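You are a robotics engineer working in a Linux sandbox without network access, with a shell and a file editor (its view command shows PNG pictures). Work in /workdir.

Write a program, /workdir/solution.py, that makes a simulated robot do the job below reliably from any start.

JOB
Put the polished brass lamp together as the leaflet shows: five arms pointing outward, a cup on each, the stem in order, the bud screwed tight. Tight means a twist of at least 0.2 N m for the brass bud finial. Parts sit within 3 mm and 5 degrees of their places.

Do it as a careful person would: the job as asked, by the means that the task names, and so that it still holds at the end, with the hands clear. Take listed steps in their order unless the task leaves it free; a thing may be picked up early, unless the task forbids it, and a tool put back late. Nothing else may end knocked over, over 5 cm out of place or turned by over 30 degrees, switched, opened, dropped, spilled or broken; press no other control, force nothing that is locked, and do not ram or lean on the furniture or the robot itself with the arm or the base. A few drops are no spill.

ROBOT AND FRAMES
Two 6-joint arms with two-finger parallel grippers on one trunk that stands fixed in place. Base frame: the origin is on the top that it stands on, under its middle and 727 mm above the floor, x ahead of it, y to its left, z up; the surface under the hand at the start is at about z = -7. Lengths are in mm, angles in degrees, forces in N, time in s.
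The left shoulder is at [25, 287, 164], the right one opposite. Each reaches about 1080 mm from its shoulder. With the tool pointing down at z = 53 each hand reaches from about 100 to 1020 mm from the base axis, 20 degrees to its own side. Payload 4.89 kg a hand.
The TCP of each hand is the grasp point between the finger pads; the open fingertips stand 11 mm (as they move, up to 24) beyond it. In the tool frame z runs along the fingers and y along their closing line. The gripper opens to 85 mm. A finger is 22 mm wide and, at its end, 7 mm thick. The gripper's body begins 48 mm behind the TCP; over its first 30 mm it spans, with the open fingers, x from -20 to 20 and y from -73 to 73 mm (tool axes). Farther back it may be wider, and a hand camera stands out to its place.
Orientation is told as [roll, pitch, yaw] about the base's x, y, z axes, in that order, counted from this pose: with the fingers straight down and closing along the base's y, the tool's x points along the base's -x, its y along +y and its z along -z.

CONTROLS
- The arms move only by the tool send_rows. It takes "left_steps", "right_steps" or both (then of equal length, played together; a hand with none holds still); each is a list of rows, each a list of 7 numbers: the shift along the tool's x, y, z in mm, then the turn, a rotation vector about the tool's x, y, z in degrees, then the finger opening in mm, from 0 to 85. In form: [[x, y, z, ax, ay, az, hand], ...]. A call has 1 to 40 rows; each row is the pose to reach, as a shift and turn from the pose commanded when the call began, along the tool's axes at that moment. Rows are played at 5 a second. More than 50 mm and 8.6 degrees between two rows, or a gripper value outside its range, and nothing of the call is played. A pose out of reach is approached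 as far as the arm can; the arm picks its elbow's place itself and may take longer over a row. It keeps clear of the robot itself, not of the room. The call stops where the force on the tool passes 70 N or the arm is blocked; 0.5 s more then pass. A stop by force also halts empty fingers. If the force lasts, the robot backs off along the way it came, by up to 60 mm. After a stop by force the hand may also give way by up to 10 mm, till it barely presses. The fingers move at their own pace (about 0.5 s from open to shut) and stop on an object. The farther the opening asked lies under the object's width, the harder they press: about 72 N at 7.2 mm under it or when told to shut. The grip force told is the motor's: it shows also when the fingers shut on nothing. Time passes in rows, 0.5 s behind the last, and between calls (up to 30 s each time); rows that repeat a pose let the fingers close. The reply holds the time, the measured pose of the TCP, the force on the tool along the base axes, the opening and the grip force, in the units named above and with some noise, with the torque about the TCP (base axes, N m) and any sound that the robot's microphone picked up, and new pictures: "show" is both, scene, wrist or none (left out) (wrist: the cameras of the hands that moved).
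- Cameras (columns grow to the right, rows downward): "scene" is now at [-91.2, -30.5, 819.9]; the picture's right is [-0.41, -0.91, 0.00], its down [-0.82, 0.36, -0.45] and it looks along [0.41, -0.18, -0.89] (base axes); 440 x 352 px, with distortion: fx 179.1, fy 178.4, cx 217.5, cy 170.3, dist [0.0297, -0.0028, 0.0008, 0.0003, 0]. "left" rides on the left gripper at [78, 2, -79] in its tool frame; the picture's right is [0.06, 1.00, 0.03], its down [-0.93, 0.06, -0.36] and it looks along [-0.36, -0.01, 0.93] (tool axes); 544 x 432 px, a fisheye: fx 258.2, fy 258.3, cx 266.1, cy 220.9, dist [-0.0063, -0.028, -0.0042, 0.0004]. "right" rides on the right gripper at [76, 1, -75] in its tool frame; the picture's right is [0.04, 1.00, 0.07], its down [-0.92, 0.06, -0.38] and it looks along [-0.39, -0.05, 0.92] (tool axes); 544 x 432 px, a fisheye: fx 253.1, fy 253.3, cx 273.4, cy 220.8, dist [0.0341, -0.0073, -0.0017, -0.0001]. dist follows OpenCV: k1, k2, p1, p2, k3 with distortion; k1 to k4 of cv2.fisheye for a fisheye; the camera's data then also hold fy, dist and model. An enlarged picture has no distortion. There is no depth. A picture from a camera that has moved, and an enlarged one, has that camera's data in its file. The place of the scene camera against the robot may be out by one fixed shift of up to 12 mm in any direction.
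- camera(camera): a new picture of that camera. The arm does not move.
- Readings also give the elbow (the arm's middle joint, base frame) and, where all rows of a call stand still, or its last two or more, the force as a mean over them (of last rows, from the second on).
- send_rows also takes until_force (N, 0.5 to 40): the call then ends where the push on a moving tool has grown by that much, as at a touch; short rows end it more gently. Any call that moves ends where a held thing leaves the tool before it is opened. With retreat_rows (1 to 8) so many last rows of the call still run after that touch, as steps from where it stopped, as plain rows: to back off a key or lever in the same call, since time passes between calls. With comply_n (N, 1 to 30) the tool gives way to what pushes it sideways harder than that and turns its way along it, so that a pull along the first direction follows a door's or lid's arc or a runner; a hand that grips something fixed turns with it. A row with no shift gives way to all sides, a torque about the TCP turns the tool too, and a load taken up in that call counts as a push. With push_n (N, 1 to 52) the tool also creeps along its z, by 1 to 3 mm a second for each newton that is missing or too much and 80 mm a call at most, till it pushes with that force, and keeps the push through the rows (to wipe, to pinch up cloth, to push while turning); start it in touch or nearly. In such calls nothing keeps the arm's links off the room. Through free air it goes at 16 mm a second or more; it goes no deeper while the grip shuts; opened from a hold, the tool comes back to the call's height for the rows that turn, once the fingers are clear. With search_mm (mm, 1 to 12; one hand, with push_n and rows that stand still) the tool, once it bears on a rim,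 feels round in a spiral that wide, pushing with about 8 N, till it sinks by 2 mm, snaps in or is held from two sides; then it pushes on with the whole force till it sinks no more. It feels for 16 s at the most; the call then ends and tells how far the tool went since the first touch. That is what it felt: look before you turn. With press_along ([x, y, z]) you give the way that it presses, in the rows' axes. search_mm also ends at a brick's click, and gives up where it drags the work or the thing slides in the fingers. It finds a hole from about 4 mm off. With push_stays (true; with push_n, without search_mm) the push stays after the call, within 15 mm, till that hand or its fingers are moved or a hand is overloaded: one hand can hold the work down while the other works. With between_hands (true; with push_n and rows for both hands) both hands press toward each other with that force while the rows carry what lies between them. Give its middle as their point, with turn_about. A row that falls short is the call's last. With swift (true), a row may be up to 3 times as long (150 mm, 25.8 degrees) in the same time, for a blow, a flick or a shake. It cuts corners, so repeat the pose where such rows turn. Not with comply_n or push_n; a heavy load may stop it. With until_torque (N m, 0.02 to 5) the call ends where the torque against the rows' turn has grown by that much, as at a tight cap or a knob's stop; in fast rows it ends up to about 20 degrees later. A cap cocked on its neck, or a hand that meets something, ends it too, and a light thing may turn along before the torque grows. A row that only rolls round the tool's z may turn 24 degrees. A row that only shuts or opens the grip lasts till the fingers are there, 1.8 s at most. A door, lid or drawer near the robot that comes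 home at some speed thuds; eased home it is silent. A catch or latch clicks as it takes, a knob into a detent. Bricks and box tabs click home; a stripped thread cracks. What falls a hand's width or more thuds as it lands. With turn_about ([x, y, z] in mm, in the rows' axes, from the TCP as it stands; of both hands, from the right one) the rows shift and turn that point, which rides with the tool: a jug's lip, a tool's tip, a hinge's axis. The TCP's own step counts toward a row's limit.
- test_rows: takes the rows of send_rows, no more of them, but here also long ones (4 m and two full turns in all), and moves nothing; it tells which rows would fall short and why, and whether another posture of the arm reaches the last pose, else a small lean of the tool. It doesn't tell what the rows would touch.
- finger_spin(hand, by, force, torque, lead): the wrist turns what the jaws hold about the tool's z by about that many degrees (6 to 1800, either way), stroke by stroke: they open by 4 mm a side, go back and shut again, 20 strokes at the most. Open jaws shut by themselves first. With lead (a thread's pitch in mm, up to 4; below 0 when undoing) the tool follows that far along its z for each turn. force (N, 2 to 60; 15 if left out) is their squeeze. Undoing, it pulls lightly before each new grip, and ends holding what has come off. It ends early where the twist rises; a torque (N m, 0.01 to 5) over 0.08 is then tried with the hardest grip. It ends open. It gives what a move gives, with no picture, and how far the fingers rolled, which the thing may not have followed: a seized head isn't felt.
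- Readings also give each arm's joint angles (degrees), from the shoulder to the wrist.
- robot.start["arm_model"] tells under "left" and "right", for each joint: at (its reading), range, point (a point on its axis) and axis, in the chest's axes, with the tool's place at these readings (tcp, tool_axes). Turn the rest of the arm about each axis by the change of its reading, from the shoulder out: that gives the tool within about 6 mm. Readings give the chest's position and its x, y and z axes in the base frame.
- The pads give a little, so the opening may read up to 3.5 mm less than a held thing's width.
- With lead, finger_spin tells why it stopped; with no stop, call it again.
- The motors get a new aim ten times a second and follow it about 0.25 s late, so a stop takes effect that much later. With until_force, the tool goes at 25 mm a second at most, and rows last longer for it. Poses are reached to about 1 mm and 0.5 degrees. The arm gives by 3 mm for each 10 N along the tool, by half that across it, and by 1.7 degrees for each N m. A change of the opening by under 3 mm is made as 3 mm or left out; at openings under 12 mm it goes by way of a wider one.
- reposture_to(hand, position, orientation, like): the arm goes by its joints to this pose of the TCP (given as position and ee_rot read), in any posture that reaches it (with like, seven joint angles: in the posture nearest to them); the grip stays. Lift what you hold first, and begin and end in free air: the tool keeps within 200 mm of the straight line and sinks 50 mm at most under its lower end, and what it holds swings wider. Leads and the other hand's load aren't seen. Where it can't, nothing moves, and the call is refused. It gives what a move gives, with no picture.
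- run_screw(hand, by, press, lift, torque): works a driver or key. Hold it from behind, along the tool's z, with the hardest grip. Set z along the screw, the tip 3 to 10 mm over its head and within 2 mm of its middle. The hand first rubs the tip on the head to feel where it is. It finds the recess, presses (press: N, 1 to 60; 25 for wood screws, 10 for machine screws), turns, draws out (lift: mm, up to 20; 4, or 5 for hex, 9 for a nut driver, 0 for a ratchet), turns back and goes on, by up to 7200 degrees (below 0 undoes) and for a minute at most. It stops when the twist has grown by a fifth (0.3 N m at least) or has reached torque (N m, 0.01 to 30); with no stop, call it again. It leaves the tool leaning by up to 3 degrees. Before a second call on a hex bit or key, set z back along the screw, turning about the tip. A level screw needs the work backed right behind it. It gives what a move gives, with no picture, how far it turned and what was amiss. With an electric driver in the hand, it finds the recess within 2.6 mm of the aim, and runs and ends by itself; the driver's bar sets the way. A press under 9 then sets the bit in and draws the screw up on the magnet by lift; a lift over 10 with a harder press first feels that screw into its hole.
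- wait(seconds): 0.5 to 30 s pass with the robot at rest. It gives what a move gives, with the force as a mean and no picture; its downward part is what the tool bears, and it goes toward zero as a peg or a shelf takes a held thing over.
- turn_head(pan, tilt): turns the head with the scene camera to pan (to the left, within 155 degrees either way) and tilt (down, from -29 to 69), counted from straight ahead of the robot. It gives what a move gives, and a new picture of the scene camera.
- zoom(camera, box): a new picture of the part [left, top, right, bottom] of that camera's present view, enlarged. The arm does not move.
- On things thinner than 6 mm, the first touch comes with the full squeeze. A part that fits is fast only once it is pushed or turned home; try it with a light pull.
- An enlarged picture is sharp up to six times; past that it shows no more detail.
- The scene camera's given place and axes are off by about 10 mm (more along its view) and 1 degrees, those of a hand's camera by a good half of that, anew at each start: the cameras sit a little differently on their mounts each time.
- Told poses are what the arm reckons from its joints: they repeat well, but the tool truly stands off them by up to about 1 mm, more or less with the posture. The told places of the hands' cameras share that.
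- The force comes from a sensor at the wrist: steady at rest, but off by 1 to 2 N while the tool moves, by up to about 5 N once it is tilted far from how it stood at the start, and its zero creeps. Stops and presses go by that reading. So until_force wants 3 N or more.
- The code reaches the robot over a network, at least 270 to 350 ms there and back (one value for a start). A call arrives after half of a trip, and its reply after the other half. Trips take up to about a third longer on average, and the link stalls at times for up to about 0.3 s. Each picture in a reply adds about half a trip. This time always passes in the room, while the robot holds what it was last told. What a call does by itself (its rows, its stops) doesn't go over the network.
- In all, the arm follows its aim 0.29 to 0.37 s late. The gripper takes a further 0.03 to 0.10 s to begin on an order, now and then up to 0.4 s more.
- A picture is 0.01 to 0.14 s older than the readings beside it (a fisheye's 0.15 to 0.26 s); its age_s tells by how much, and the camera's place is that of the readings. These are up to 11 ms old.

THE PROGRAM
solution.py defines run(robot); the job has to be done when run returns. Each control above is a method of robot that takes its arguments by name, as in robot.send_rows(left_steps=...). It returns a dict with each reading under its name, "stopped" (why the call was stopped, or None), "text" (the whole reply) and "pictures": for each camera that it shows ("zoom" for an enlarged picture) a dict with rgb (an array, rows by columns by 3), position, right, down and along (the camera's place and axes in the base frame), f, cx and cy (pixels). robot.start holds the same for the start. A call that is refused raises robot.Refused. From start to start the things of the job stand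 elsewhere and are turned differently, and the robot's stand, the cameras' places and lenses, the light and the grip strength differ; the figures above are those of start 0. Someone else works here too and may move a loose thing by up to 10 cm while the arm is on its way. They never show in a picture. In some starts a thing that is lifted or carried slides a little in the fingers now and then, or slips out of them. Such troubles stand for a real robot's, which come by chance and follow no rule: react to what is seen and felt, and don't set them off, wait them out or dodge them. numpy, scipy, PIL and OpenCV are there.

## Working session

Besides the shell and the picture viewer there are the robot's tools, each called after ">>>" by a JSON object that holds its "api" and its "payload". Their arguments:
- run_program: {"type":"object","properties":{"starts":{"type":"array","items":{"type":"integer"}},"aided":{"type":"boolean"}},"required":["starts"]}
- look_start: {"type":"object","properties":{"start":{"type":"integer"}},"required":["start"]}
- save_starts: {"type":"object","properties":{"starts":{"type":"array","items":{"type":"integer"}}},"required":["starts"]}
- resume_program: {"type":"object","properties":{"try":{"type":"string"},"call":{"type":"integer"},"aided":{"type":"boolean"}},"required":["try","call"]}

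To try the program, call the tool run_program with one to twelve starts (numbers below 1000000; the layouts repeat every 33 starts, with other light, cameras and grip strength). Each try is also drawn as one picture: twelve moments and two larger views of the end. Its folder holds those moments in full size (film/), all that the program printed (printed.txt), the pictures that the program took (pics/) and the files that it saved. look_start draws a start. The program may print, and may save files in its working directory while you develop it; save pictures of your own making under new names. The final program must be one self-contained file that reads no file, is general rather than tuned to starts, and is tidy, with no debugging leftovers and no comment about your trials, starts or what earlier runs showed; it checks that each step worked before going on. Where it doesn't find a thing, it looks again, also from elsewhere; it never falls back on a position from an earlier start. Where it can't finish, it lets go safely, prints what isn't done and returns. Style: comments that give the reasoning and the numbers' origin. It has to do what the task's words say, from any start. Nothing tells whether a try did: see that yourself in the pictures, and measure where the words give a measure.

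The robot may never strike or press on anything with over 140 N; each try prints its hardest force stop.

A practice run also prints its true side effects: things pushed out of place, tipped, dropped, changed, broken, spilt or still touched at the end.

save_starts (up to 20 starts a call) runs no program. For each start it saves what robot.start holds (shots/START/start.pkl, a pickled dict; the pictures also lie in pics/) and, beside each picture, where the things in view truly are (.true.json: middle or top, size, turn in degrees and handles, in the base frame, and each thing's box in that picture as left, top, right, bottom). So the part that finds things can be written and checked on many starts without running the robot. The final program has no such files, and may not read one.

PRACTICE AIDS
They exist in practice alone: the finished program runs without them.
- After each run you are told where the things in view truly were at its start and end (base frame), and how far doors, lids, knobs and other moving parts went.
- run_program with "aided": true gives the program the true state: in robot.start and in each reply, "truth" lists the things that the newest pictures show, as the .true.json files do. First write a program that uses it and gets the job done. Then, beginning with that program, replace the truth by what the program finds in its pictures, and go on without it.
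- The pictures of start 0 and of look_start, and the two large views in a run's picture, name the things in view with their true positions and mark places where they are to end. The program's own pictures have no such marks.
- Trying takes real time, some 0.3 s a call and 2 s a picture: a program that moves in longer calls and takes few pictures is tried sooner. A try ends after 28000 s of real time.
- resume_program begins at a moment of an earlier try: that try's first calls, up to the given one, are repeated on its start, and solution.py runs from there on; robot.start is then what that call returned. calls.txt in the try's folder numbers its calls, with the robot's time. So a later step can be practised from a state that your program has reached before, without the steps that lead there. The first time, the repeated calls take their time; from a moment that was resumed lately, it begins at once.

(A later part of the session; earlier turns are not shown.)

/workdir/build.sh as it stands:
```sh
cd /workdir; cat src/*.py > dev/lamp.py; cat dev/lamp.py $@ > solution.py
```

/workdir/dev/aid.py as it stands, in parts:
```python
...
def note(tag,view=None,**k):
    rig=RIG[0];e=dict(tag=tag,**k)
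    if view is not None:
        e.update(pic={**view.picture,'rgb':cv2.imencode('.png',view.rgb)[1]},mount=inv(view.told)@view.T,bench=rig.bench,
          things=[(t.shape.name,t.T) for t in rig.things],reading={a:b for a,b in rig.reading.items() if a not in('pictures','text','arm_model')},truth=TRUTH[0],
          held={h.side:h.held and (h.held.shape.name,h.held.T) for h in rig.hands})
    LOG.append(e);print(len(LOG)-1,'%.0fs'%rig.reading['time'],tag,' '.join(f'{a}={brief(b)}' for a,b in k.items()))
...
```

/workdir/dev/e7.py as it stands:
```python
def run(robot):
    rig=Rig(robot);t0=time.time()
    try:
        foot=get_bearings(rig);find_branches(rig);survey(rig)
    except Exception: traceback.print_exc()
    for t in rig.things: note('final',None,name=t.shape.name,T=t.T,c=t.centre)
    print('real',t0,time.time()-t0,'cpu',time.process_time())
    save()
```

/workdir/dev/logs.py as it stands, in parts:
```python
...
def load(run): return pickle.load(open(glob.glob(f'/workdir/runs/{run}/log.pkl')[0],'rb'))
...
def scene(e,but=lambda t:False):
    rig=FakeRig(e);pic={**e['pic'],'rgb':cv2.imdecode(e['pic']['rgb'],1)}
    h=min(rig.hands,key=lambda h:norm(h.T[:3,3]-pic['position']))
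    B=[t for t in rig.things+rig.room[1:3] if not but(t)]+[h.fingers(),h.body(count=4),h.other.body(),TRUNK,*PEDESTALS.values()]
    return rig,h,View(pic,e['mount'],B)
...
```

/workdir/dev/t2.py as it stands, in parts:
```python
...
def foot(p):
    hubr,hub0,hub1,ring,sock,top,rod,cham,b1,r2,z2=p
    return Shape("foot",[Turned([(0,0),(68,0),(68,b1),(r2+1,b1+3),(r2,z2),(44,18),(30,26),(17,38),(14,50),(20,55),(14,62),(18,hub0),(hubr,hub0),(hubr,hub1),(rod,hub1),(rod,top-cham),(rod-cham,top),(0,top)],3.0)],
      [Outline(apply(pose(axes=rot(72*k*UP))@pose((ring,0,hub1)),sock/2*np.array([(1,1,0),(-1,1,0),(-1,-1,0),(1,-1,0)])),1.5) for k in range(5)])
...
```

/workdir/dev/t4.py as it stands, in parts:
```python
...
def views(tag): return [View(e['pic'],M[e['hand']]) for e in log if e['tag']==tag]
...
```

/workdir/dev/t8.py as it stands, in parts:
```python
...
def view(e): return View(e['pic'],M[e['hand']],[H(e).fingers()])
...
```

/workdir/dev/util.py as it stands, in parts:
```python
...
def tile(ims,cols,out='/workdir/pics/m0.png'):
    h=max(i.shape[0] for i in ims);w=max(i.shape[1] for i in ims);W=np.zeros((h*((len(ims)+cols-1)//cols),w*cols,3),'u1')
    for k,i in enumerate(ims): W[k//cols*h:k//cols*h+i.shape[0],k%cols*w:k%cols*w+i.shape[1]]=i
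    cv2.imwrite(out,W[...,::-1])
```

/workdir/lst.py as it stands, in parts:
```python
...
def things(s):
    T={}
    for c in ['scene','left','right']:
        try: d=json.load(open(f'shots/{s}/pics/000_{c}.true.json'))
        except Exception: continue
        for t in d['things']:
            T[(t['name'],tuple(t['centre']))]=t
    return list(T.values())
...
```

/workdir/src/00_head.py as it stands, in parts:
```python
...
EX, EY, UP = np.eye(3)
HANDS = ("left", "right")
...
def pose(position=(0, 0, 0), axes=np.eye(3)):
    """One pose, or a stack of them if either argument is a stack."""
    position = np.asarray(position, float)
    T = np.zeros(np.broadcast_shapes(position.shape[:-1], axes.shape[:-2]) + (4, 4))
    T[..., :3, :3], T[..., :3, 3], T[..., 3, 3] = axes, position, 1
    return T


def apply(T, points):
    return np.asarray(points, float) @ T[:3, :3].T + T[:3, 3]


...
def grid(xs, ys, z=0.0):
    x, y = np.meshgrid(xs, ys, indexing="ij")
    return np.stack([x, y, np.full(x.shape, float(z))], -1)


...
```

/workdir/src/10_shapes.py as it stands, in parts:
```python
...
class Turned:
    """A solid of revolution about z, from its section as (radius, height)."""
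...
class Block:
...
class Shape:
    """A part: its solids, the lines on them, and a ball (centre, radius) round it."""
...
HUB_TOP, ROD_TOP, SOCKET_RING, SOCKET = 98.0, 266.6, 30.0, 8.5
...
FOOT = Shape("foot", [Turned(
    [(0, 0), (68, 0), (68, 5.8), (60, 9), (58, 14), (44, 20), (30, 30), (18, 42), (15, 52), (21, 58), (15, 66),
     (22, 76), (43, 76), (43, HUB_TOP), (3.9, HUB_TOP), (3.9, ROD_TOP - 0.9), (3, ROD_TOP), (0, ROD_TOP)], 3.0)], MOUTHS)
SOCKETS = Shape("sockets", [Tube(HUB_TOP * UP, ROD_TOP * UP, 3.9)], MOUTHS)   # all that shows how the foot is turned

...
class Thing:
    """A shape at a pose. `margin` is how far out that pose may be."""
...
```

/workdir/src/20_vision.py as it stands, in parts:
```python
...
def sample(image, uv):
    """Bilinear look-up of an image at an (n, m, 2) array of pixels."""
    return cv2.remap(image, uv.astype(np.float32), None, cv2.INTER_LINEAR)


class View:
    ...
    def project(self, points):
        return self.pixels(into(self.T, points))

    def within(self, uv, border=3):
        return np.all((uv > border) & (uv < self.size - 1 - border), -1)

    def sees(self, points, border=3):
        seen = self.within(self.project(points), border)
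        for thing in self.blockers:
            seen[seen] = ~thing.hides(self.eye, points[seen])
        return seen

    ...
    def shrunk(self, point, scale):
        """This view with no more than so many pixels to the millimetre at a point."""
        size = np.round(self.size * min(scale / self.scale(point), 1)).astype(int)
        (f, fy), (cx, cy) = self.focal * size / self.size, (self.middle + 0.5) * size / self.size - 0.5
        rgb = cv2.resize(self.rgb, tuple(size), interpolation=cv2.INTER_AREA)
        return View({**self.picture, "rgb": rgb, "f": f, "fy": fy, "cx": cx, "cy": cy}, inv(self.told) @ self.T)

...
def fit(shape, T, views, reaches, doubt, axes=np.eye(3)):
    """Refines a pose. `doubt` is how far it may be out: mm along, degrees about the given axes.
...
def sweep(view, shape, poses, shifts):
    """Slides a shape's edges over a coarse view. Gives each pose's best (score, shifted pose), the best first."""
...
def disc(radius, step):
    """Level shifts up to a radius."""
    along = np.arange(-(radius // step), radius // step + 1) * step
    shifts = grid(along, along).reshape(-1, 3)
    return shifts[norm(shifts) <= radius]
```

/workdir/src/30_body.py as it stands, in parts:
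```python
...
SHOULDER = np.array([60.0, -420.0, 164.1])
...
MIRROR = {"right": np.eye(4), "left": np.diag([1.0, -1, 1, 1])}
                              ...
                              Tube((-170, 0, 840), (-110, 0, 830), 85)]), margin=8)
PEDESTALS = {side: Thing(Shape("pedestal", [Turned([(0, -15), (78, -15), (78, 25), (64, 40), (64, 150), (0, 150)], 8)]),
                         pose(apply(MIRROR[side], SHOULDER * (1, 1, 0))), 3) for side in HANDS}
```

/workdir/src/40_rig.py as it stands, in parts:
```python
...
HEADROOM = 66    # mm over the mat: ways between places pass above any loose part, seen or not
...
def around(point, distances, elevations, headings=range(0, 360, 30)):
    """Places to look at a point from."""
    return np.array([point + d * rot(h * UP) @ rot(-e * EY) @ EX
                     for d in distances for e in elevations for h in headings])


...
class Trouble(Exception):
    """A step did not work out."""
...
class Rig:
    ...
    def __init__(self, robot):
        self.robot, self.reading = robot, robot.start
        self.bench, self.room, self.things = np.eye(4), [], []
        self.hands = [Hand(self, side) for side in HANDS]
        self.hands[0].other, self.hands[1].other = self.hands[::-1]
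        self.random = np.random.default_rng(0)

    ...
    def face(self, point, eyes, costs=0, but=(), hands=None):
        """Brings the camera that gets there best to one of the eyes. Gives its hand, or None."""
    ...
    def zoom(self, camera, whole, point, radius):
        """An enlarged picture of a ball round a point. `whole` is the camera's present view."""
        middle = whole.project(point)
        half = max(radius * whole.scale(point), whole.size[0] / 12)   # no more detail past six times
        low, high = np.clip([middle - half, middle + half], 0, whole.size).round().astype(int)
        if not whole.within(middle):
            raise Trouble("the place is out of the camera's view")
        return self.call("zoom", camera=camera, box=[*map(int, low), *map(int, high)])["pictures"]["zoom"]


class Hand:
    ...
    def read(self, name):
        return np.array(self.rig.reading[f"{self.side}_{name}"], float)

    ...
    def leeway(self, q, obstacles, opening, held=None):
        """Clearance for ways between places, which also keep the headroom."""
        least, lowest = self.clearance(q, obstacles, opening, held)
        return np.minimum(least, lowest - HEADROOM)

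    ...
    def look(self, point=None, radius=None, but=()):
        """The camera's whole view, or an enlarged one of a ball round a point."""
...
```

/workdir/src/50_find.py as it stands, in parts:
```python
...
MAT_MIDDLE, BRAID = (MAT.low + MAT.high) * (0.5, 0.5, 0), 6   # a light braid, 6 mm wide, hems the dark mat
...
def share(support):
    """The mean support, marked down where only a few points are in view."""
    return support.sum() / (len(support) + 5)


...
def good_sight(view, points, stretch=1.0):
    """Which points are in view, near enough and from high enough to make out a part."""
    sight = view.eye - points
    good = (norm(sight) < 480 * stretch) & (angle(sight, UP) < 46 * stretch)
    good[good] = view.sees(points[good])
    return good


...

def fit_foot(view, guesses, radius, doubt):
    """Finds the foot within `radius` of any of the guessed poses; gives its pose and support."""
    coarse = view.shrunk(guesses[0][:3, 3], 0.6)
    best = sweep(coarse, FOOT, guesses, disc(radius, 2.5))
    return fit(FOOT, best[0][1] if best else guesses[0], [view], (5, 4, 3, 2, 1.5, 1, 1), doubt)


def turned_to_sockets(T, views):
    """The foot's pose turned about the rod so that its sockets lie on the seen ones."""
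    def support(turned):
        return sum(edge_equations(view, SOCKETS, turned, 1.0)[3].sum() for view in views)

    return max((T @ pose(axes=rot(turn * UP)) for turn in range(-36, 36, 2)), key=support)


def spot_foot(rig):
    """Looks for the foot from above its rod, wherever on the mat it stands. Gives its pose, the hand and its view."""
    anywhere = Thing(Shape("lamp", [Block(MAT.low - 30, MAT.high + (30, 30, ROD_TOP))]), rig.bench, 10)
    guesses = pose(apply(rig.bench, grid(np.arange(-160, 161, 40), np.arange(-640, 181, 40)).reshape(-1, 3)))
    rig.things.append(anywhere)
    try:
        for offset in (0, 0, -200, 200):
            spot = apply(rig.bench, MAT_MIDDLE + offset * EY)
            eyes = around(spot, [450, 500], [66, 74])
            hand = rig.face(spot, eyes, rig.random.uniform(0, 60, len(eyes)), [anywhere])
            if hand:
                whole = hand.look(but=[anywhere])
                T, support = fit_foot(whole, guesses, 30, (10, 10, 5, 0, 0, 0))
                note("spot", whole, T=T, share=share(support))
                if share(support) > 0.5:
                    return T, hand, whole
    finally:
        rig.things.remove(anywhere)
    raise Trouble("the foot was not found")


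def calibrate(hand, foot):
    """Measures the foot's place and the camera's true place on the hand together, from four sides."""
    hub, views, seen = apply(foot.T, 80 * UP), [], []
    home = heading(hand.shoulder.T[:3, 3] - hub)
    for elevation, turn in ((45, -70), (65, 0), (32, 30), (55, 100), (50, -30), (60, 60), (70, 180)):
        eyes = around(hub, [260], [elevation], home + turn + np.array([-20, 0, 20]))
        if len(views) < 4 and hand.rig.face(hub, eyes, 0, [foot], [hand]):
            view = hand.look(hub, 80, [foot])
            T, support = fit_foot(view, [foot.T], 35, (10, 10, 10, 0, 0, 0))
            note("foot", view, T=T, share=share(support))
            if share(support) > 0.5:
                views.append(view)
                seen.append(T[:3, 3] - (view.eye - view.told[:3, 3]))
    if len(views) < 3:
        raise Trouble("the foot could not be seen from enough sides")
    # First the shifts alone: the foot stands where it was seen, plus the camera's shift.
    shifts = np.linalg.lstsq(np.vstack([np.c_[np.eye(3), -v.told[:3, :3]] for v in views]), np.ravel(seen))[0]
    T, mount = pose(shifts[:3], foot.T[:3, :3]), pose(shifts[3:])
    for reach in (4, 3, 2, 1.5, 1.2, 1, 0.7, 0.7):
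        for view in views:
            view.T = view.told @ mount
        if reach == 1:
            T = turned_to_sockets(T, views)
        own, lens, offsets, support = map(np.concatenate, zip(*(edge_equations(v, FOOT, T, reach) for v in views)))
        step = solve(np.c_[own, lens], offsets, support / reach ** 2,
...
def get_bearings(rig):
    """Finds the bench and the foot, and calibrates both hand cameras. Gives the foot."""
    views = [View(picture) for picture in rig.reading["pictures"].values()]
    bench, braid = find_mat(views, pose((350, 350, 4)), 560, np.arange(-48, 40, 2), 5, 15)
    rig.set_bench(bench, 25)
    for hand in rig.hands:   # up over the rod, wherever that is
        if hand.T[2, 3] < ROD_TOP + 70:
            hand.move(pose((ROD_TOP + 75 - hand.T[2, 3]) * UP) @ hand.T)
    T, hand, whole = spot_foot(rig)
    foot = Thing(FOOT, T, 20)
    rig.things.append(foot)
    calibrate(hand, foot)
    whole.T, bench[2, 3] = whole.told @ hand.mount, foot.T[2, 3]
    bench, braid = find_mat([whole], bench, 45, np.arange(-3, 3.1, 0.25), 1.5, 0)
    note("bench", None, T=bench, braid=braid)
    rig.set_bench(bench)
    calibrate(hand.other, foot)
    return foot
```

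View /workdir/pics/m0.png

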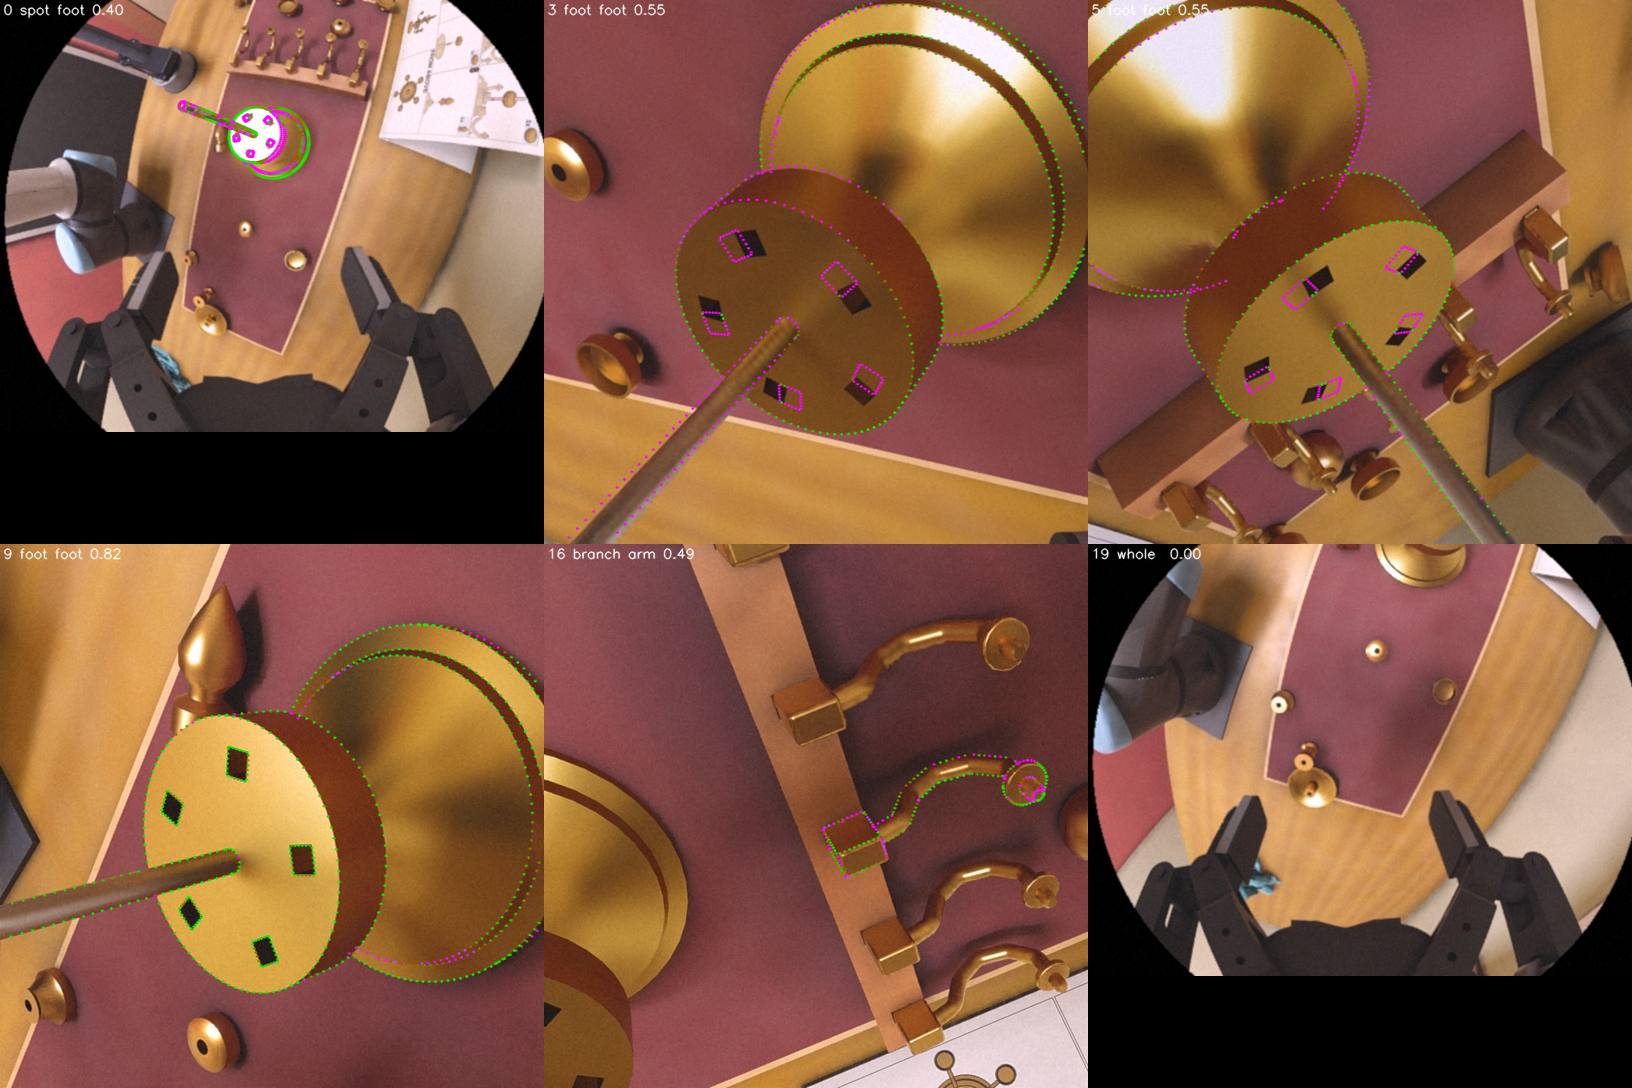

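```bash
cd /workdir && python3 - <<'E'
p='src/10_shapes.py';s=open(p).read()
s=s.replace('SOCKETS = Shape(','PLAIN_FOOT = Shape("foot", FOOT.solids)\nSOCKETS = Shape(');open(p,'w').write(s)
p='src/50_find.py';s=open(p).read()
a=s.index('def fit_foot(');b=s.index('def turned_to')
s=s[:a]+'''def fit_foot(view, guesses, radius, doubt=(10, 10, 10, 0.5, 0.5, 0)):
    """Finds the foot within `radius` of any of the guessed poses; gives its pose and share of support."""
    best = sweep(view.shrunk(guesses[0][:3, 3], 0.6), PLAIN_FOOT, guesses, disc(radius, 2.5))
    T, support = fit(PLAIN_FOOT, best[0][1] if best else guesses[0], [view], (5, 4, 3, 2, 1.5, 1, 1), doubt)
    return pose(T[:3, 3], guesses[0][:3, :3]), share(support)


'''+s[b:]
a=s.index('def spot_foot(');b=s.index('def calibrate(')
s=s[:a]+'''def spot_foot(rig):
    """Looks for the foot, wherever on the mat it stands. Gives its pose, the hand and its whole view."""
    guesses = pose(apply(rig.bench, grid(np.arange(-200, 201, 40), np.arange(-640, 181, 40)).reshape(-1, 3)))
    for offset in (0, 0, -200, 200):
        spot = apply(rig.bench, MAT_MIDDLE + offset * EY)
        eyes = around(spot, [450, 500], [66, 74])
        hand = rig.face(spot, eyes, rig.random.uniform(0, 60, len(eyes)))
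        if hand:
            whole = hand.look()
            T = fit_foot(whole, guesses, 30)[0]
            T, seen = fit_foot(hand.look(apply(T, 60 * UP), 110), [T], 20)
            note("spot", whole, T=T, share=seen)
            if seen > 0.5:
                return T, hand, whole
    raise Trouble("the foot was not found")


'''+s[b:]
s=s.replace('''            T, support = fit_foot(view, [foot.T], 35, (10, 10, 10, 0, 0, 0))
            note("foot", view, T=T, share=share(support))
            if share(support) > 0.5:
                views.append(view)
                seen.append(''','''            T, seen = fit_foot(view, [foot.T], 35)
            note("foot", view, T=T, share=seen)
            if seen > 0.5:
                views.append(view)
                places.append(''').replace("hub, views, seen = ","hub, views, places = ").replace("np.ravel(seen)","np.ravel(places)")
s=s.replace('''    rig.things.append(foot)
''','''    rig.things, rig.headroom = [foot], HEADROOM
''')
s=s.replace("good[good] = view.sees(points[good])","good[good] = view.sees(points[good], 12)")
open(p,'w').write(s)
p='src/40_rig.py';s=open(p).read()
s=s.replace('''        self.hands = [Hand''','''        self.headroom = ROD_TOP + 10   # until it is known where the rod stands
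        self.hands = [Hand''').replace("lowest - HEADROOM","lowest - self.rig.headroom")
s=s.replace('''        if not whole.within(middle):
''','''        if np.any(high - low < half / 2):
''')
open(p,'w').write(s)
p='src/30_body.py';s=open(p).read()
s=s.replace('''PEDESTALS = {side: Thing(Shape("pedestal", [Turned([(0, -15), (78, -15), (78, 25), (64, 40), (64, 150), (0, 150)], 8)]),
                         pose(apply(MIRROR[side], SHOULDER * (1, 1, 0))), 3) for side in HANDS}''','''PEDESTAL = Shape("pedestal", [Turned([(0, -15), (78, -15), (78, 25), (64, 40), (64, 150), (0, 150)], 8),
                              Block((-90, -90, -15), (90, 90, 0))])
PEDESTALS = {side: Thing(PEDESTAL, pose(apply(MIRROR[side], SHOULDER * (1, 1, 0))), 3) for side in HANDS}''')
open(p,'w').write(s)
E
cat > dev/t15.py <<'E'
from logs import *
L=load('012_start16');rig,h,v=scene(L[19]);ims=[]
for e in (L[19],L[2]):
  v=scene(e)[2];v.T=v.told@L[7]['mount']
  G=grid(np.arange(210,-90,-.5),np.arange(-270,-570,-.5),0);im=sample(v.rgb,v.project(G));cv2.rectangle(im,(120,120),(480,480),(0,255,0));ims.append(im)
tile(ims,2)
E
sh build.sh dev/aid.py dev/e7.py; python3 dev/t15.py
```

```text
(no output)
```

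View /workdir/pics/m0.png

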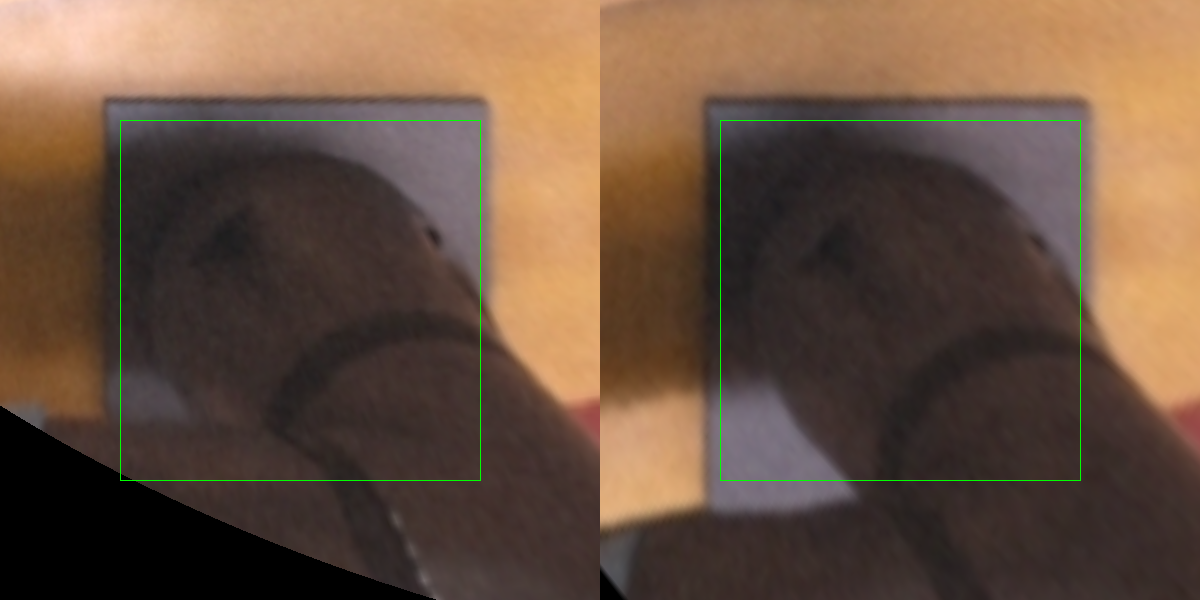

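```bash
cd /workdir && sed -i 's/Block((-90, -90, -15), (90, 90, 0))/Block((-96, -96, -15), (96, 96, 0))/' src/30_body.py && python3 - <<'E'
p='dev/aid.py';s=open(p).read()
s=s.replace("LOG=[];","import builtins\nOUT=[]\ndef print(*a,**k):\n    if not OUT: OUT.append(open('notes.txt','w'))\n    builtins.print(*a,**k,file=OUT[0],flush=True)\nLOG=[];")
open(p,'w').write(s)
E
sh build.sh dev/aid.py dev/e7.py
```

```text
(no output)
```

>>> {"api": "run_program", "payload": {"starts": [16,6,11,20,14,30,127,219], "aided": true}}

```text
start 16: the program ran to its end; ended at 420 s after 204 calls; force stops 0; side effects: none; picture: runs/013_start16/film.png
truly, at the start (base frame, mm): branch lamp foot middle [312.0, -58.0, 137.0], turned -66.0 degrees; brass lamp arm middle [171.0, 86.0, 41.0], turned 102.0 degrees; brass lamp arm middle [226.0, 98.0, 41.0], turned 102.0 degrees; brass lamp arm middle [280.0, 110.0, 41.0], turned 102.0 degrees; brass lamp arm middle [335.0, 122.0, 41.0], turned 102.0 degrees; brass lamp arm middle [390.0, 134.0, 41.0], turned 102.0 degrees; small oil cup middle [77.0, 217.0, 10.0], turned 172.0 degrees; small oil cup middle [204.0, 211.0, 17.0], turned 118.0 degrees; small oil cup middle [374.0, 303.0, 17.0], turned -131.0 degrees; small oil cup middle [287.0, 276.0, 17.0], turned -149.0 degrees; small oil cup middle [460.0, -230.0, 17.0], turned -9.0 degrees; brass bell piece middle [251.0, -380.0, 17.0], turned -152.0 degrees; brass ball piece middle [322.0, 204.0, 18.0], turned 34.0 degrees; brass column middle [329.0, -436.0, 30.0], turned 117.0 degrees; large oil bowl middle [364.0, -502.0, 21.0], turned -167.0 degrees; brass collar middle [343.0, -235.0, 12.0], turned 135.0 degrees
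truly, at the end (base frame, mm): branch lamp foot middle [312.0, -58.0, 137.0], turned -66.0 degrees; brass lamp arm middle [171.0, 86.0, 41.0], turned 102.0 degrees; brass lamp arm middle [226.0, 98.0, 41.0], turned 102.0 degrees; brass lamp arm middle [280.0, 110.0, 41.0], turned 102.0 degrees; brass lamp arm middle [335.0, 122.0, 41.0], turned 102.0 degrees; brass lamp arm middle [390.0, 134.0, 41.0], turned 102.0 degrees; small oil cup middle [77.0, 217.0, 10.0], turned 172.0 degrees; small oil cup middle [204.0, 211.0, 17.0], turned 118.0 degrees; small oil cup middle [374.0, 303.0, 17.0], turned -131.0 degrees; small oil cup middle [287.0, 276.0, 17.0], turned -149.0 degrees; small oil cup middle [460.0, -230.0, 17.0], turned -9.0 degrees; brass bell piece middle [251.0, -380.0, 17.0], turned -152.0 degrees; brass ball piece middle [322.0, 204.0, 18.0], turned 34.0 degrees; brass column middle [329.0, -436.0, 30.0], turned 117.0 degrees; large oil bowl middle [364.0, -502.0, 21.0], turned -167.0 degrees; brass collar middle [343.0, -235.0, 12.0], turned 135.0 degrees

start 6: the program ran to its end; ended at 21 s after 11 calls; force stops 0; side effects: none; picture: runs/013_start6/film.png
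truly, at the start (base frame, mm): branch lamp foot middle [263.0, 510.0, 135.0], turned 79.0 degrees; brass lamp arm middle [311.0, 766.0, 39.0], turned 76.0 degrees; brass lamp arm middle [365.0, 752.0, 39.0], turned 76.0 degrees; brass lamp arm middle [419.0, 738.0, 39.0], turned 76.0 degrees; brass lamp arm middle [473.0, 725.0, 39.0], turned 76.0 degrees; brass lamp arm middle [528.0, 711.0, 39.0], turned 76.0 degrees; small oil cup middle [170.0, 883.0, 6.0], turned 113.0 degrees; small oil cup middle [412.0, 879.0, 15.0], turned -2.0 degrees; small oil cup middle [173.0, 275.0, 15.0], turned -76.0 degrees; small oil cup middle [500.0, 921.0, 8.0], turned 144.0 degrees; small oil cup middle [568.0, 839.0, 15.0], turned -72.0 degrees; brass bell piece middle [271.0, 675.0, 15.0], turned -129.0 degrees; brass ball piece middle [549.0, 555.0, 7.0], turned 60.0 degrees; brass column middle [244.0, 138.0, 28.0], turned -130.0 degrees; large oil bowl middle [357.0, 173.0, 19.0], turned -1.0 degrees; brass collar middle [262.0, 168.0, 10.0], turned 150.0 degrees
truly, at the end (base frame, mm): branch lamp foot middle [263.0, 510.0, 135.0], turned 79.0 degrees; brass lamp arm middle [311.0, 766.0, 39.0], turned 76.0 degrees; brass lamp arm middle [365.0, 752.0, 39.0], turned 76.0 degrees; brass lamp arm middle [419.0, 738.0, 39.0], turned 76.0 degrees; brass lamp arm middle [473.0, 725.0, 39.0], turned 76.0 degrees; brass lamp arm middle [528.0, 711.0, 39.0], turned 76.0 degrees; small oil cup middle [170.0, 883.0, 6.0], turned 113.0 degrees; small oil cup middle [412.0, 879.0, 15.0], turned -2.0 degrees; small oil cup middle [173.0, 275.0, 15.0], turned -76.0 degrees; small oil cup middle [500.0, 921.0, 8.0], turned 144.0 degrees; small oil cup middle [568.0, 839.0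, 15.0], turned -72.0 degrees; brass bell piece middle [271.0, 675.0, 15.0], turned -129.0 degrees; brass ball piece middle [549.0, 555.0, 7.0], turned 60.0 degrees; brass column middle [244.0, 138.0, 28.0], turned -130.0 degrees; large oil bowl middle [357.0, 173.0, 19.0], turned -1.0 degrees; brass collar middle [262.0, 168.0, 10.0], turned 150.0 degrees
Traceback (most recent call last):
  File "solution.py", line 1277, in run
    foot=get_bearings(rig);find_branches(rig);survey(rig)
  File "solution.py", line 1223, in get_bearings
    calibrate(hand.other, foot)
    ~~~~~~~~~^^^^^^^^^^^^^^^^^^
  File "solution.py", line 1170, in calibrate
    raise Trouble("the foot could not be seen from enough sides")
<run_path>.Trouble: the foot could not be seen from enough sides

start 11: the program ran to its end; ended at 27 s after 14 calls; force stops 0; side effects: none; picture: runs/013_start11/film.png
truly, at the start (base frame, mm): branch lamp foot middle [483.0, 484.0, 140.0], turned -130.0 degrees; brass lamp arm middle [456.0, 658.0, 44.0], turned 60.0 degrees; brass lamp arm middle [504.0, 630.0, 44.0], turned 60.0 degrees; brass lamp arm middle [552.0, 602.0, 44.0], turned 60.0 degrees; brass lamp arm middle [601.0, 574.0, 44.0], turned 60.0 degrees; brass lamp arm middle [649.0, 546.0, 44.0], turned 60.0 degrees; small oil cup middle [341.0, 827.0, 10.0], turned -40.0 degrees; small oil cup middle [592.0, 753.0, 19.0], turned 33.0 degrees; small oil cup middle [730.0, 673.0, 19.0], turned 157.0 degrees; small oil cup middle [239.0, 239.0, 19.0], turned 141.0 degrees; small oil cup middle [579.0, 698.0, 19.0], turned 5.0 degrees; brass bell piece middle [390.0, 592.0, 19.0], turned 82.0 degrees; brass ball piece middle [590.0, 440.0, 20.0], turned -85.0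 degrees; brass column middle [327.0, 154.0, 32.0], turned -61.0 degrees; large oil bowl middle [416.0, 95.0, 23.0], turned 172.0 degrees; brass collar middle [285.0, 415.0, 14.0], turned 167.0 degrees
truly, at the end (base frame, mm): branch lamp foot middle [483.0, 484.0, 140.0], turned -130.0 degrees; brass lamp arm middle [456.0, 658.0, 44.0], turned 60.0 degrees; brass lamp arm middle [504.0, 630.0, 44.0], turned 60.0 degrees; brass lamp arm middle [552.0, 602.0, 44.0], turned 60.0 degrees; brass lamp arm middle [601.0, 574.0, 44.0], turned 60.0 degrees; brass lamp arm middle [649.0, 546.0, 44.0], turned 60.0 degrees; small oil cup middle [341.0, 827.0, 10.0], turned -40.0 degrees; small oil cup middle [592.0, 753.0, 19.0], turned 33.0 degrees; small oil cup middle [730.0, 673.0, 19.0], turned 157.0 degrees; small oil cup middle [239.0, 239.0, 19.0], turned 141.0 degrees; small oil cup middle [579.0, 698.0, 19.0], turned 5.0 degrees; brass bell piece middle [390.0, 592.0, 19.0], turned 82.0 degrees; brass ball piece middle [590.0, 440.0, 20.0], turned -85.0 degrees; brass column middle [327.0, 154.0, 32.0], turned -61.0 degrees; large oil bowl middle [416.0, 95.0, 23.0], turned 172.0 degrees; brass collar middle [285.0, 415.0, 14.0], turned 167.0 degrees
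Traceback (most recent call last):
  File "solution.py", line 1277, in run
    foot=get_bearings(rig);find_branches(rig);survey(rig)
  File "solution.py", line 1223, in get_bearings
    calibrate(hand.other, foot)
    ~~~~~~~~~^^^^^^^^^^^^^^^^^^
  File "solution.py", line 1170, in calibrate
    raise Trouble("the foot could not be seen from enough sides")
<run_path>.Trouble: the foot could not be seen from enough sides

start 20: the program ran to its end; ended at 101 s after 51 calls; force stops 0; side effects: none; picture: runs/013_start20/film.png
truly, at the start (base frame, mm): branch lamp foot middle [310.0, -53.0, 138.0], turned 50.0 degrees; brass lamp arm middle [218.0, 194.0, 43.0], turned 89.0 degrees; brass lamp arm middle [274.0, 193.0, 43.0], turned 89.0 degrees; brass lamp arm middle [330.0, 191.0, 43.0], turned 89.0 degrees; brass lamp arm middle [386.0, 190.0, 43.0], turned 89.0 degrees; brass lamp arm middle [442.0, 188.0, 43.0], turned 89.0 degrees; small oil cup middle [207.0, 396.0, 12.0], turned -68.0 degrees; small oil cup middle [274.0, 103.0, 18.0], turned -118.0 degrees; small oil cup middle [311.0, 281.0, 18.0], turned 129.0 degrees; small oil cup middle [418.0, 348.0, 18.0], turned 100.0 degrees; small oil cup middle [330.0, 362.0, 18.0], turned 169.0 degrees; brass bell piece middle [204.0, -383.0, 18.0], turned -9.0 degrees; brass ball piece middle [488.0, -110.0, 12.0], turned 144.0 degrees; brass column middle [121.0, -253.0, 11.0], turned -91.0 degrees; large oil bowl middle [372.0, -403.0, 22.0], turned 40.0 degrees; brass collar middle [377.0, -268.0, 13.0], turned 134.0 degrees
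truly, at the end (base frame, mm): branch lamp foot middle [310.0, -53.0, 138.0], turned 50.0 degrees; brass lamp arm middle [218.0, 194.0, 43.0], turned 89.0 degrees; brass lamp arm middle [274.0, 193.0, 43.0], turned 89.0 degrees; brass lamp arm middle [330.0, 191.0, 43.0], turned 89.0 degrees; brass lamp arm middle [386.0, 190.0, 43.0], turned 89.0 degrees; brass lamp arm middle [442.0, 188.0, 43.0], turned 89.0 degrees; small oil cup middle [207.0, 396.0, 12.0], turned -68.0 degrees; small oil cup middle [274.0, 103.0, 18.0], turned -118.0 degrees; small oil cup middle [311.0, 281.0, 18.0], turned 129.0 degrees; small oil cup middle [418.0, 348.0, 18.0], turned 100.0 degrees; small oil cup middle [330.0, 362.0, 18.0], turned 169.0 degrees; brass bell piece middle [204.0, -383.0, 18.0], turned -9.0 degrees; brass ball piece middle [488.0, -110.0, 12.0], turned 144.0 degrees; brass column middle [121.0, -253.0, 11.0], turned -91.0 degrees; large oil bowl middle [372.0, -403.0, 22.0], turned 40.0 degrees; brass collar middle [377.0, -268.0, 13.0], turned 134.0 degrees

start 14: the program ran to its end; ended at 65 s after 37 calls; force stops 0; side effects: none; picture: runs/013_start14/film.png
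truly, at the start (base frame, mm): branch lamp foot middle [359.0, -160.0, 139.0], turned -74.0 degrees; brass lamp arm middle [220.0, 62.0, 43.0], turned 98.0 degrees; brass lamp arm middle [276.0, 70.0, 43.0], turned 98.0 degrees; brass lamp arm middle [331.0, 77.0, 43.0], turned 98.0 degrees; brass lamp arm middle [387.0, 85.0, 43.0], turned 98.0 degrees; brass lamp arm middle [442.0, 93.0, 43.0], turned 98.0 degrees; small oil cup middle [104.0, 146.0, 10.0], turned -121.0 degrees; small oil cup middle [149.0, 76.0, 12.0], turned -153.0 degrees; small oil cup middle [317.0, 187.0, 19.0], turned -9.0 degrees; small oil cup middle [381.0, 204.0, 19.0], turned 8.0 degrees; small oil cup middle [450.0, -75.0, 19.0], turned -36.0 degrees; brass bell piece middle [198.0, -447.0, 10.0], turned -147.0 degrees; brass ball piece middle [442.0, 237.0, 20.0], turned -12.0 degrees; brass column middle [371.0, -471.0, 32.0], turned 134.0 degrees; large oil bowl middle [242.0, -330.0, 23.0], turned 65.0 degrees; brass collar middle [369.0, -55.0, 14.0], turned -23.0 degrees
truly, at the end (base frame, mm): branch lamp foot middle [359.0, -160.0, 139.0], turned -74.0 degrees; brass lamp arm middle [220.0, 62.0, 43.0], turned 98.0 degrees; brass lamp arm middle [276.0, 70.0, 43.0], turned 98.0 degrees; brass lamp arm middle [331.0, 77.0, 43.0], turned 98.0 degrees; brass lamp arm middle [387.0, 85.0, 43.0], turned 98.0 degrees; brass lamp arm middle [442.0, 93.0, 43.0], turned 98.0 degrees; small oil cup middle [104.0, 146.0, 10.0], turned -121.0 degrees; small oil cup middle [149.0, 76.0, 12.0], turned -153.0 degrees; small oil cup middle [317.0, 187.0, 19.0], turned -9.0 degrees; small oil cup middle [381.0, 204.0, 19.0], turned 8.0 degrees; small oil cup middle [450.0, -75.0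, 19.0], turned -36.0 degrees; brass bell piece middle [198.0, -447.0, 10.0], turned -147.0 degrees; brass ball piece middle [442.0, 237.0, 20.0], turned -12.0 degrees; brass column middle [371.0, -471.0, 32.0], turned 134.0 degrees; large oil bowl middle [242.0, -330.0, 23.0], turned 65.0 degrees; brass collar middle [369.0, -55.0, 14.0], turned -23.0 degrees
Traceback (most recent call last):
  File "solution.py", line 1277, in run
    foot=get_bearings(rig);find_branches(rig);survey(rig)
                                              ~~~~~~^^^^^
  File "solution.py", line 1117, in survey
    part = recognise(rig, hand.look(place, 65), place, 26, [k for k in KIT if k is not BRANCH or k in missing])
                          ~~~~~~~~~^^^^^^^^^^^
  File "solution.py", line 946, in look
    picture = self.rig.zoom(self.side, whole, point, radius)
  File "solution.py", line 708, in zoom
    raise Trouble("the place is out of the camera's view")
<run_path>.Trouble: the place is out of the camera's view

start 30: the program ran to its end; ended at 521 s after 243 calls; force stops 0; side effects: none; picture: runs/013_start30/film.png
truly, at the start (base frame, mm): branch lamp foot middle [224.0, -141.0, 134.0], turned -163.0 degrees; brass lamp arm middle [182.0, 70.0, 38.0], turned 96.0 degrees; brass lamp arm middle [237.0, 76.0, 38.0], turned 98.0 degrees; brass lamp arm middle [293.0, 82.0, 38.0], turned 96.0 degrees; brass lamp arm middle [349.0, 88.0, 38.0], turned 96.0 degrees; brass lamp arm middle [405.0, 94.0, 38.0], turned 96.0 degrees; small oil cup middle [74.0, 187.0, 5.0], turned -25.0 degrees; small oil cup middle [247.0, -504.0, 14.0], turned -80.0 degrees; small oil cup middle [313.0, -28.0, 14.0], turned 2.0 degrees; small oil cup middle [351.0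, 184.0, 14.0], turned 116.0 degrees; small oil cup middle [397.0, -169.0, 14.0], turned 178.0 degrees; brass bell piece middle [270.0, 202.0, 14.0], turned -157.0 degrees; brass ball piece middle [334.0, 245.0, 15.0], turned -162.0 degrees; brass column middle [246.0, -384.0, 27.0], turned 124.0 degrees; large oil bowl middle [391.0, -459.0, 18.0], turned 179.0 degrees; brass collar middle [215.0, -281.0, 9.0], turned 127.0 degrees
truly, at the end (base frame, mm): branch lamp foot middle [224.0, -141.0, 134.0], turned -163.0 degrees; brass lamp arm middle [182.0, 70.0, 38.0], turned 96.0 degrees; brass lamp arm middle [237.0, 76.0, 38.0], turned 98.0 degrees; brass lamp arm middle [293.0, 82.0, 38.0], turned 96.0 degrees; brass lamp arm middle [349.0, 88.0, 38.0], turned 96.0 degrees; brass lamp arm middle [405.0, 94.0, 38.0], turned 96.0 degrees; small oil cup middle [74.0, 187.0, 5.0], turned -25.0 degrees; small oil cup middle [247.0, -504.0, 14.0], turned -80.0 degrees; small oil cup middle [313.0, -28.0, 14.0], turned 2.0 degrees; small oil cup middle [351.0, 184.0, 14.0], turned 116.0 degrees; small oil cup middle [397.0, -169.0, 14.0], turned 178.0 degrees; brass column middle [246.0, -384.0, 27.0], turned 124.0 degrees; large oil bowl middle [391.0, -459.0, 18.0], turned 179.0 degrees; brass collar middle [215.0, -281.0, 9.0], turned 127.0 degrees; brass bud finial middle [319.0, -339.0, 15.0], turned -164.0 degrees; brass lamp board middle [318.0, -146.0, 13.0], turned -84.0 degrees

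start 127: the program ran to its end; ended at 106 s after 57 calls; force stops 0; side effects: none; picture: runs/013_start127/film.png
truly, at the start (base frame, mm): branch lamp foot middle [341.0, 19.0, 138.0], turned -93.0 degrees; brass lamp arm middle [212.0, 231.0, 42.0], turned 91.0 degrees; brass lamp arm middle [268.0, 232.0, 42.0], turned 91.0 degrees; brass lamp arm middle [324.0, 233.0, 42.0], turned 91.0 degrees; brass lamp arm middle [380.0, 235.0, 41.0], turned 91.0 degrees; brass lamp arm middle [436.0, 235.0, 42.0], turned 91.0 degrees; small oil cup middle [148.0, 326.0, 11.0], turned -127.0 degrees; small oil cup middle [255.0, 385.0, 17.0], turned -5.0 degrees; small oil cup middle [212.0, 99.0, 17.0], turned -128.0 degrees; small oil cup middle [230.0, -246.0, 17.0], turned 49.0 degrees; small oil cup middle [369.0, 316.0, 17.0], turned 159.0 degrees; brass bell piece middle [329.0, 397.0, 17.0], turned -46.0 degrees; brass ball piece middle [493.0, -80.0, 13.0], turned 122.0 degrees; brass column middle [288.0, -392.0, 30.0], turned -159.0 degrees; large oil bowl middle [474.0, -265.0, 21.0], turned -63.0 degrees; brass collar middle [184.0, 22.0, 12.0], turned 130.0 degrees
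truly, at the end (base frame, mm): branch lamp foot middle [341.0, 19.0, 138.0], turned -93.0 degrees; brass lamp arm middle [212.0, 231.0, 42.0], turned 91.0 degrees; brass lamp arm middle [268.0, 232.0, 42.0], turned 91.0 degrees; brass lamp arm middle [324.0, 233.0, 42.0], turned 91.0 degrees; brass lamp arm middle [380.0, 235.0, 41.0], turned 91.0 degrees; brass lamp arm middle [436.0, 235.0, 42.0], turned 91.0 degrees; small oil cup middle [148.0, 326.0, 11.0], turned -127.0 degrees; small oil cup middle [255.0, 385.0, 17.0], turned -5.0 degrees; small oil cup middle [212.0, 99.0, 17.0], turned -128.0 degrees; small oil cup middle [230.0, -246.0, 17.0], turned 49.0 degrees; small oil cup middle [369.0, 316.0, 17.0], turned 159.0 degrees; brass bell piece middle [329.0, 397.0, 17.0], turned -46.0 degrees; brass ball piece middle [493.0, -80.0, 13.0], turned 122.0 degrees; brass column middle [288.0, -392.0, 30.0], turned -159.0 degrees; large oil bowl middle [474.0, -265.0, 21.0], turned -63.0 degrees; brass collar middle [184.0, 22.0, 12.0], turned 130.0 degrees

start 219: the program ran to its end; ended at 205 s after 102 calls; force stops 0; side effects: none; picture: runs/013_start219/film.png
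truly, at the start (base frame, mm): branch lamp foot middle [167.0, 18.0, 141.0], turned -41.0 degrees; brass lamp arm middle [160.0, 176.0, 45.0], turned 96.0 degrees; brass lamp arm middle [215.0, 182.0, 45.0], turned 96.0 degrees; brass lamp arm middle [271.0, 188.0, 45.0], turned 96.0 degrees; brass lamp arm middle [327.0, 194.0, 45.0], turned 96.0 degrees; brass lamp arm middle [382.0, 200.0, 45.0], turned 96.0 degrees; small oil cup middle [128.0, 302.0, 21.0], turned -75.0 degrees; small oil cup middle [177.0, 331.0, 21.0], turned -160.0 degrees; small oil cup middle [277.0, 271.0, 21.0], turned -92.0 degrees; small oil cup middle [305.0, 351.0, 21.0], turned 147.0 degrees; small oil cup middle [365.0, -258.0, 21.0], turned -84.0 degrees; brass bell piece middle [157.0, -284.0, 17.0], turned 159.0 degrees; brass ball piece middle [364.0, 366.0, 22.0], turned 132.0 degrees; brass column middle [453.0, -278.0, 34.0], turned 67.0 degrees; large oil bowl middle [274.0, -317.0, 25.0], turned 18.0 degrees; brass collar middle [199.0, -166.0, 16.0], turned -35.0 degrees
truly, at the end (base frame, mm): branch lamp foot middle [167.0, 18.0, 141.0], turned -41.0 degrees; brass lamp arm middle [160.0, 176.0, 45.0], turned 96.0 degrees; brass lamp arm middle [215.0, 182.0, 45.0], turned 96.0 degrees; brass lamp arm middle [271.0, 188.0, 45.0], turned 96.0 degrees; brass lamp arm middle [327.0, 194.0, 45.0], turned 96.0 degrees; brass lamp arm middle [382.0, 200.0, 45.0], turned 96.0 degrees; small oil cup middle [128.0, 302.0, 21.0], turned -75.0 degrees; small oil cup middle [177.0, 331.0, 21.0], turned -160.0 degrees; small oil cup middle [277.0, 271.0, 21.0], turned -92.0 degrees; small oil cup middle [305.0, 351.0, 21.0], turned 147.0 degrees; small oil cup middle [365.0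, -258.0, 21.0], turned -84.0 degrees; brass bell piece middle [157.0, -284.0, 17.0], turned 159.0 degrees; brass ball piece middle [364.0, 366.0, 22.0], turned 132.0 degrees; brass column middle [453.0, -278.0, 34.0], turned 67.0 degrees; large oil bowl middle [274.0, -317.0, 25.0], turned 18.0 degrees; brass collar middle [199.0, -166.0, 16.0], turned -35.0 degrees
```

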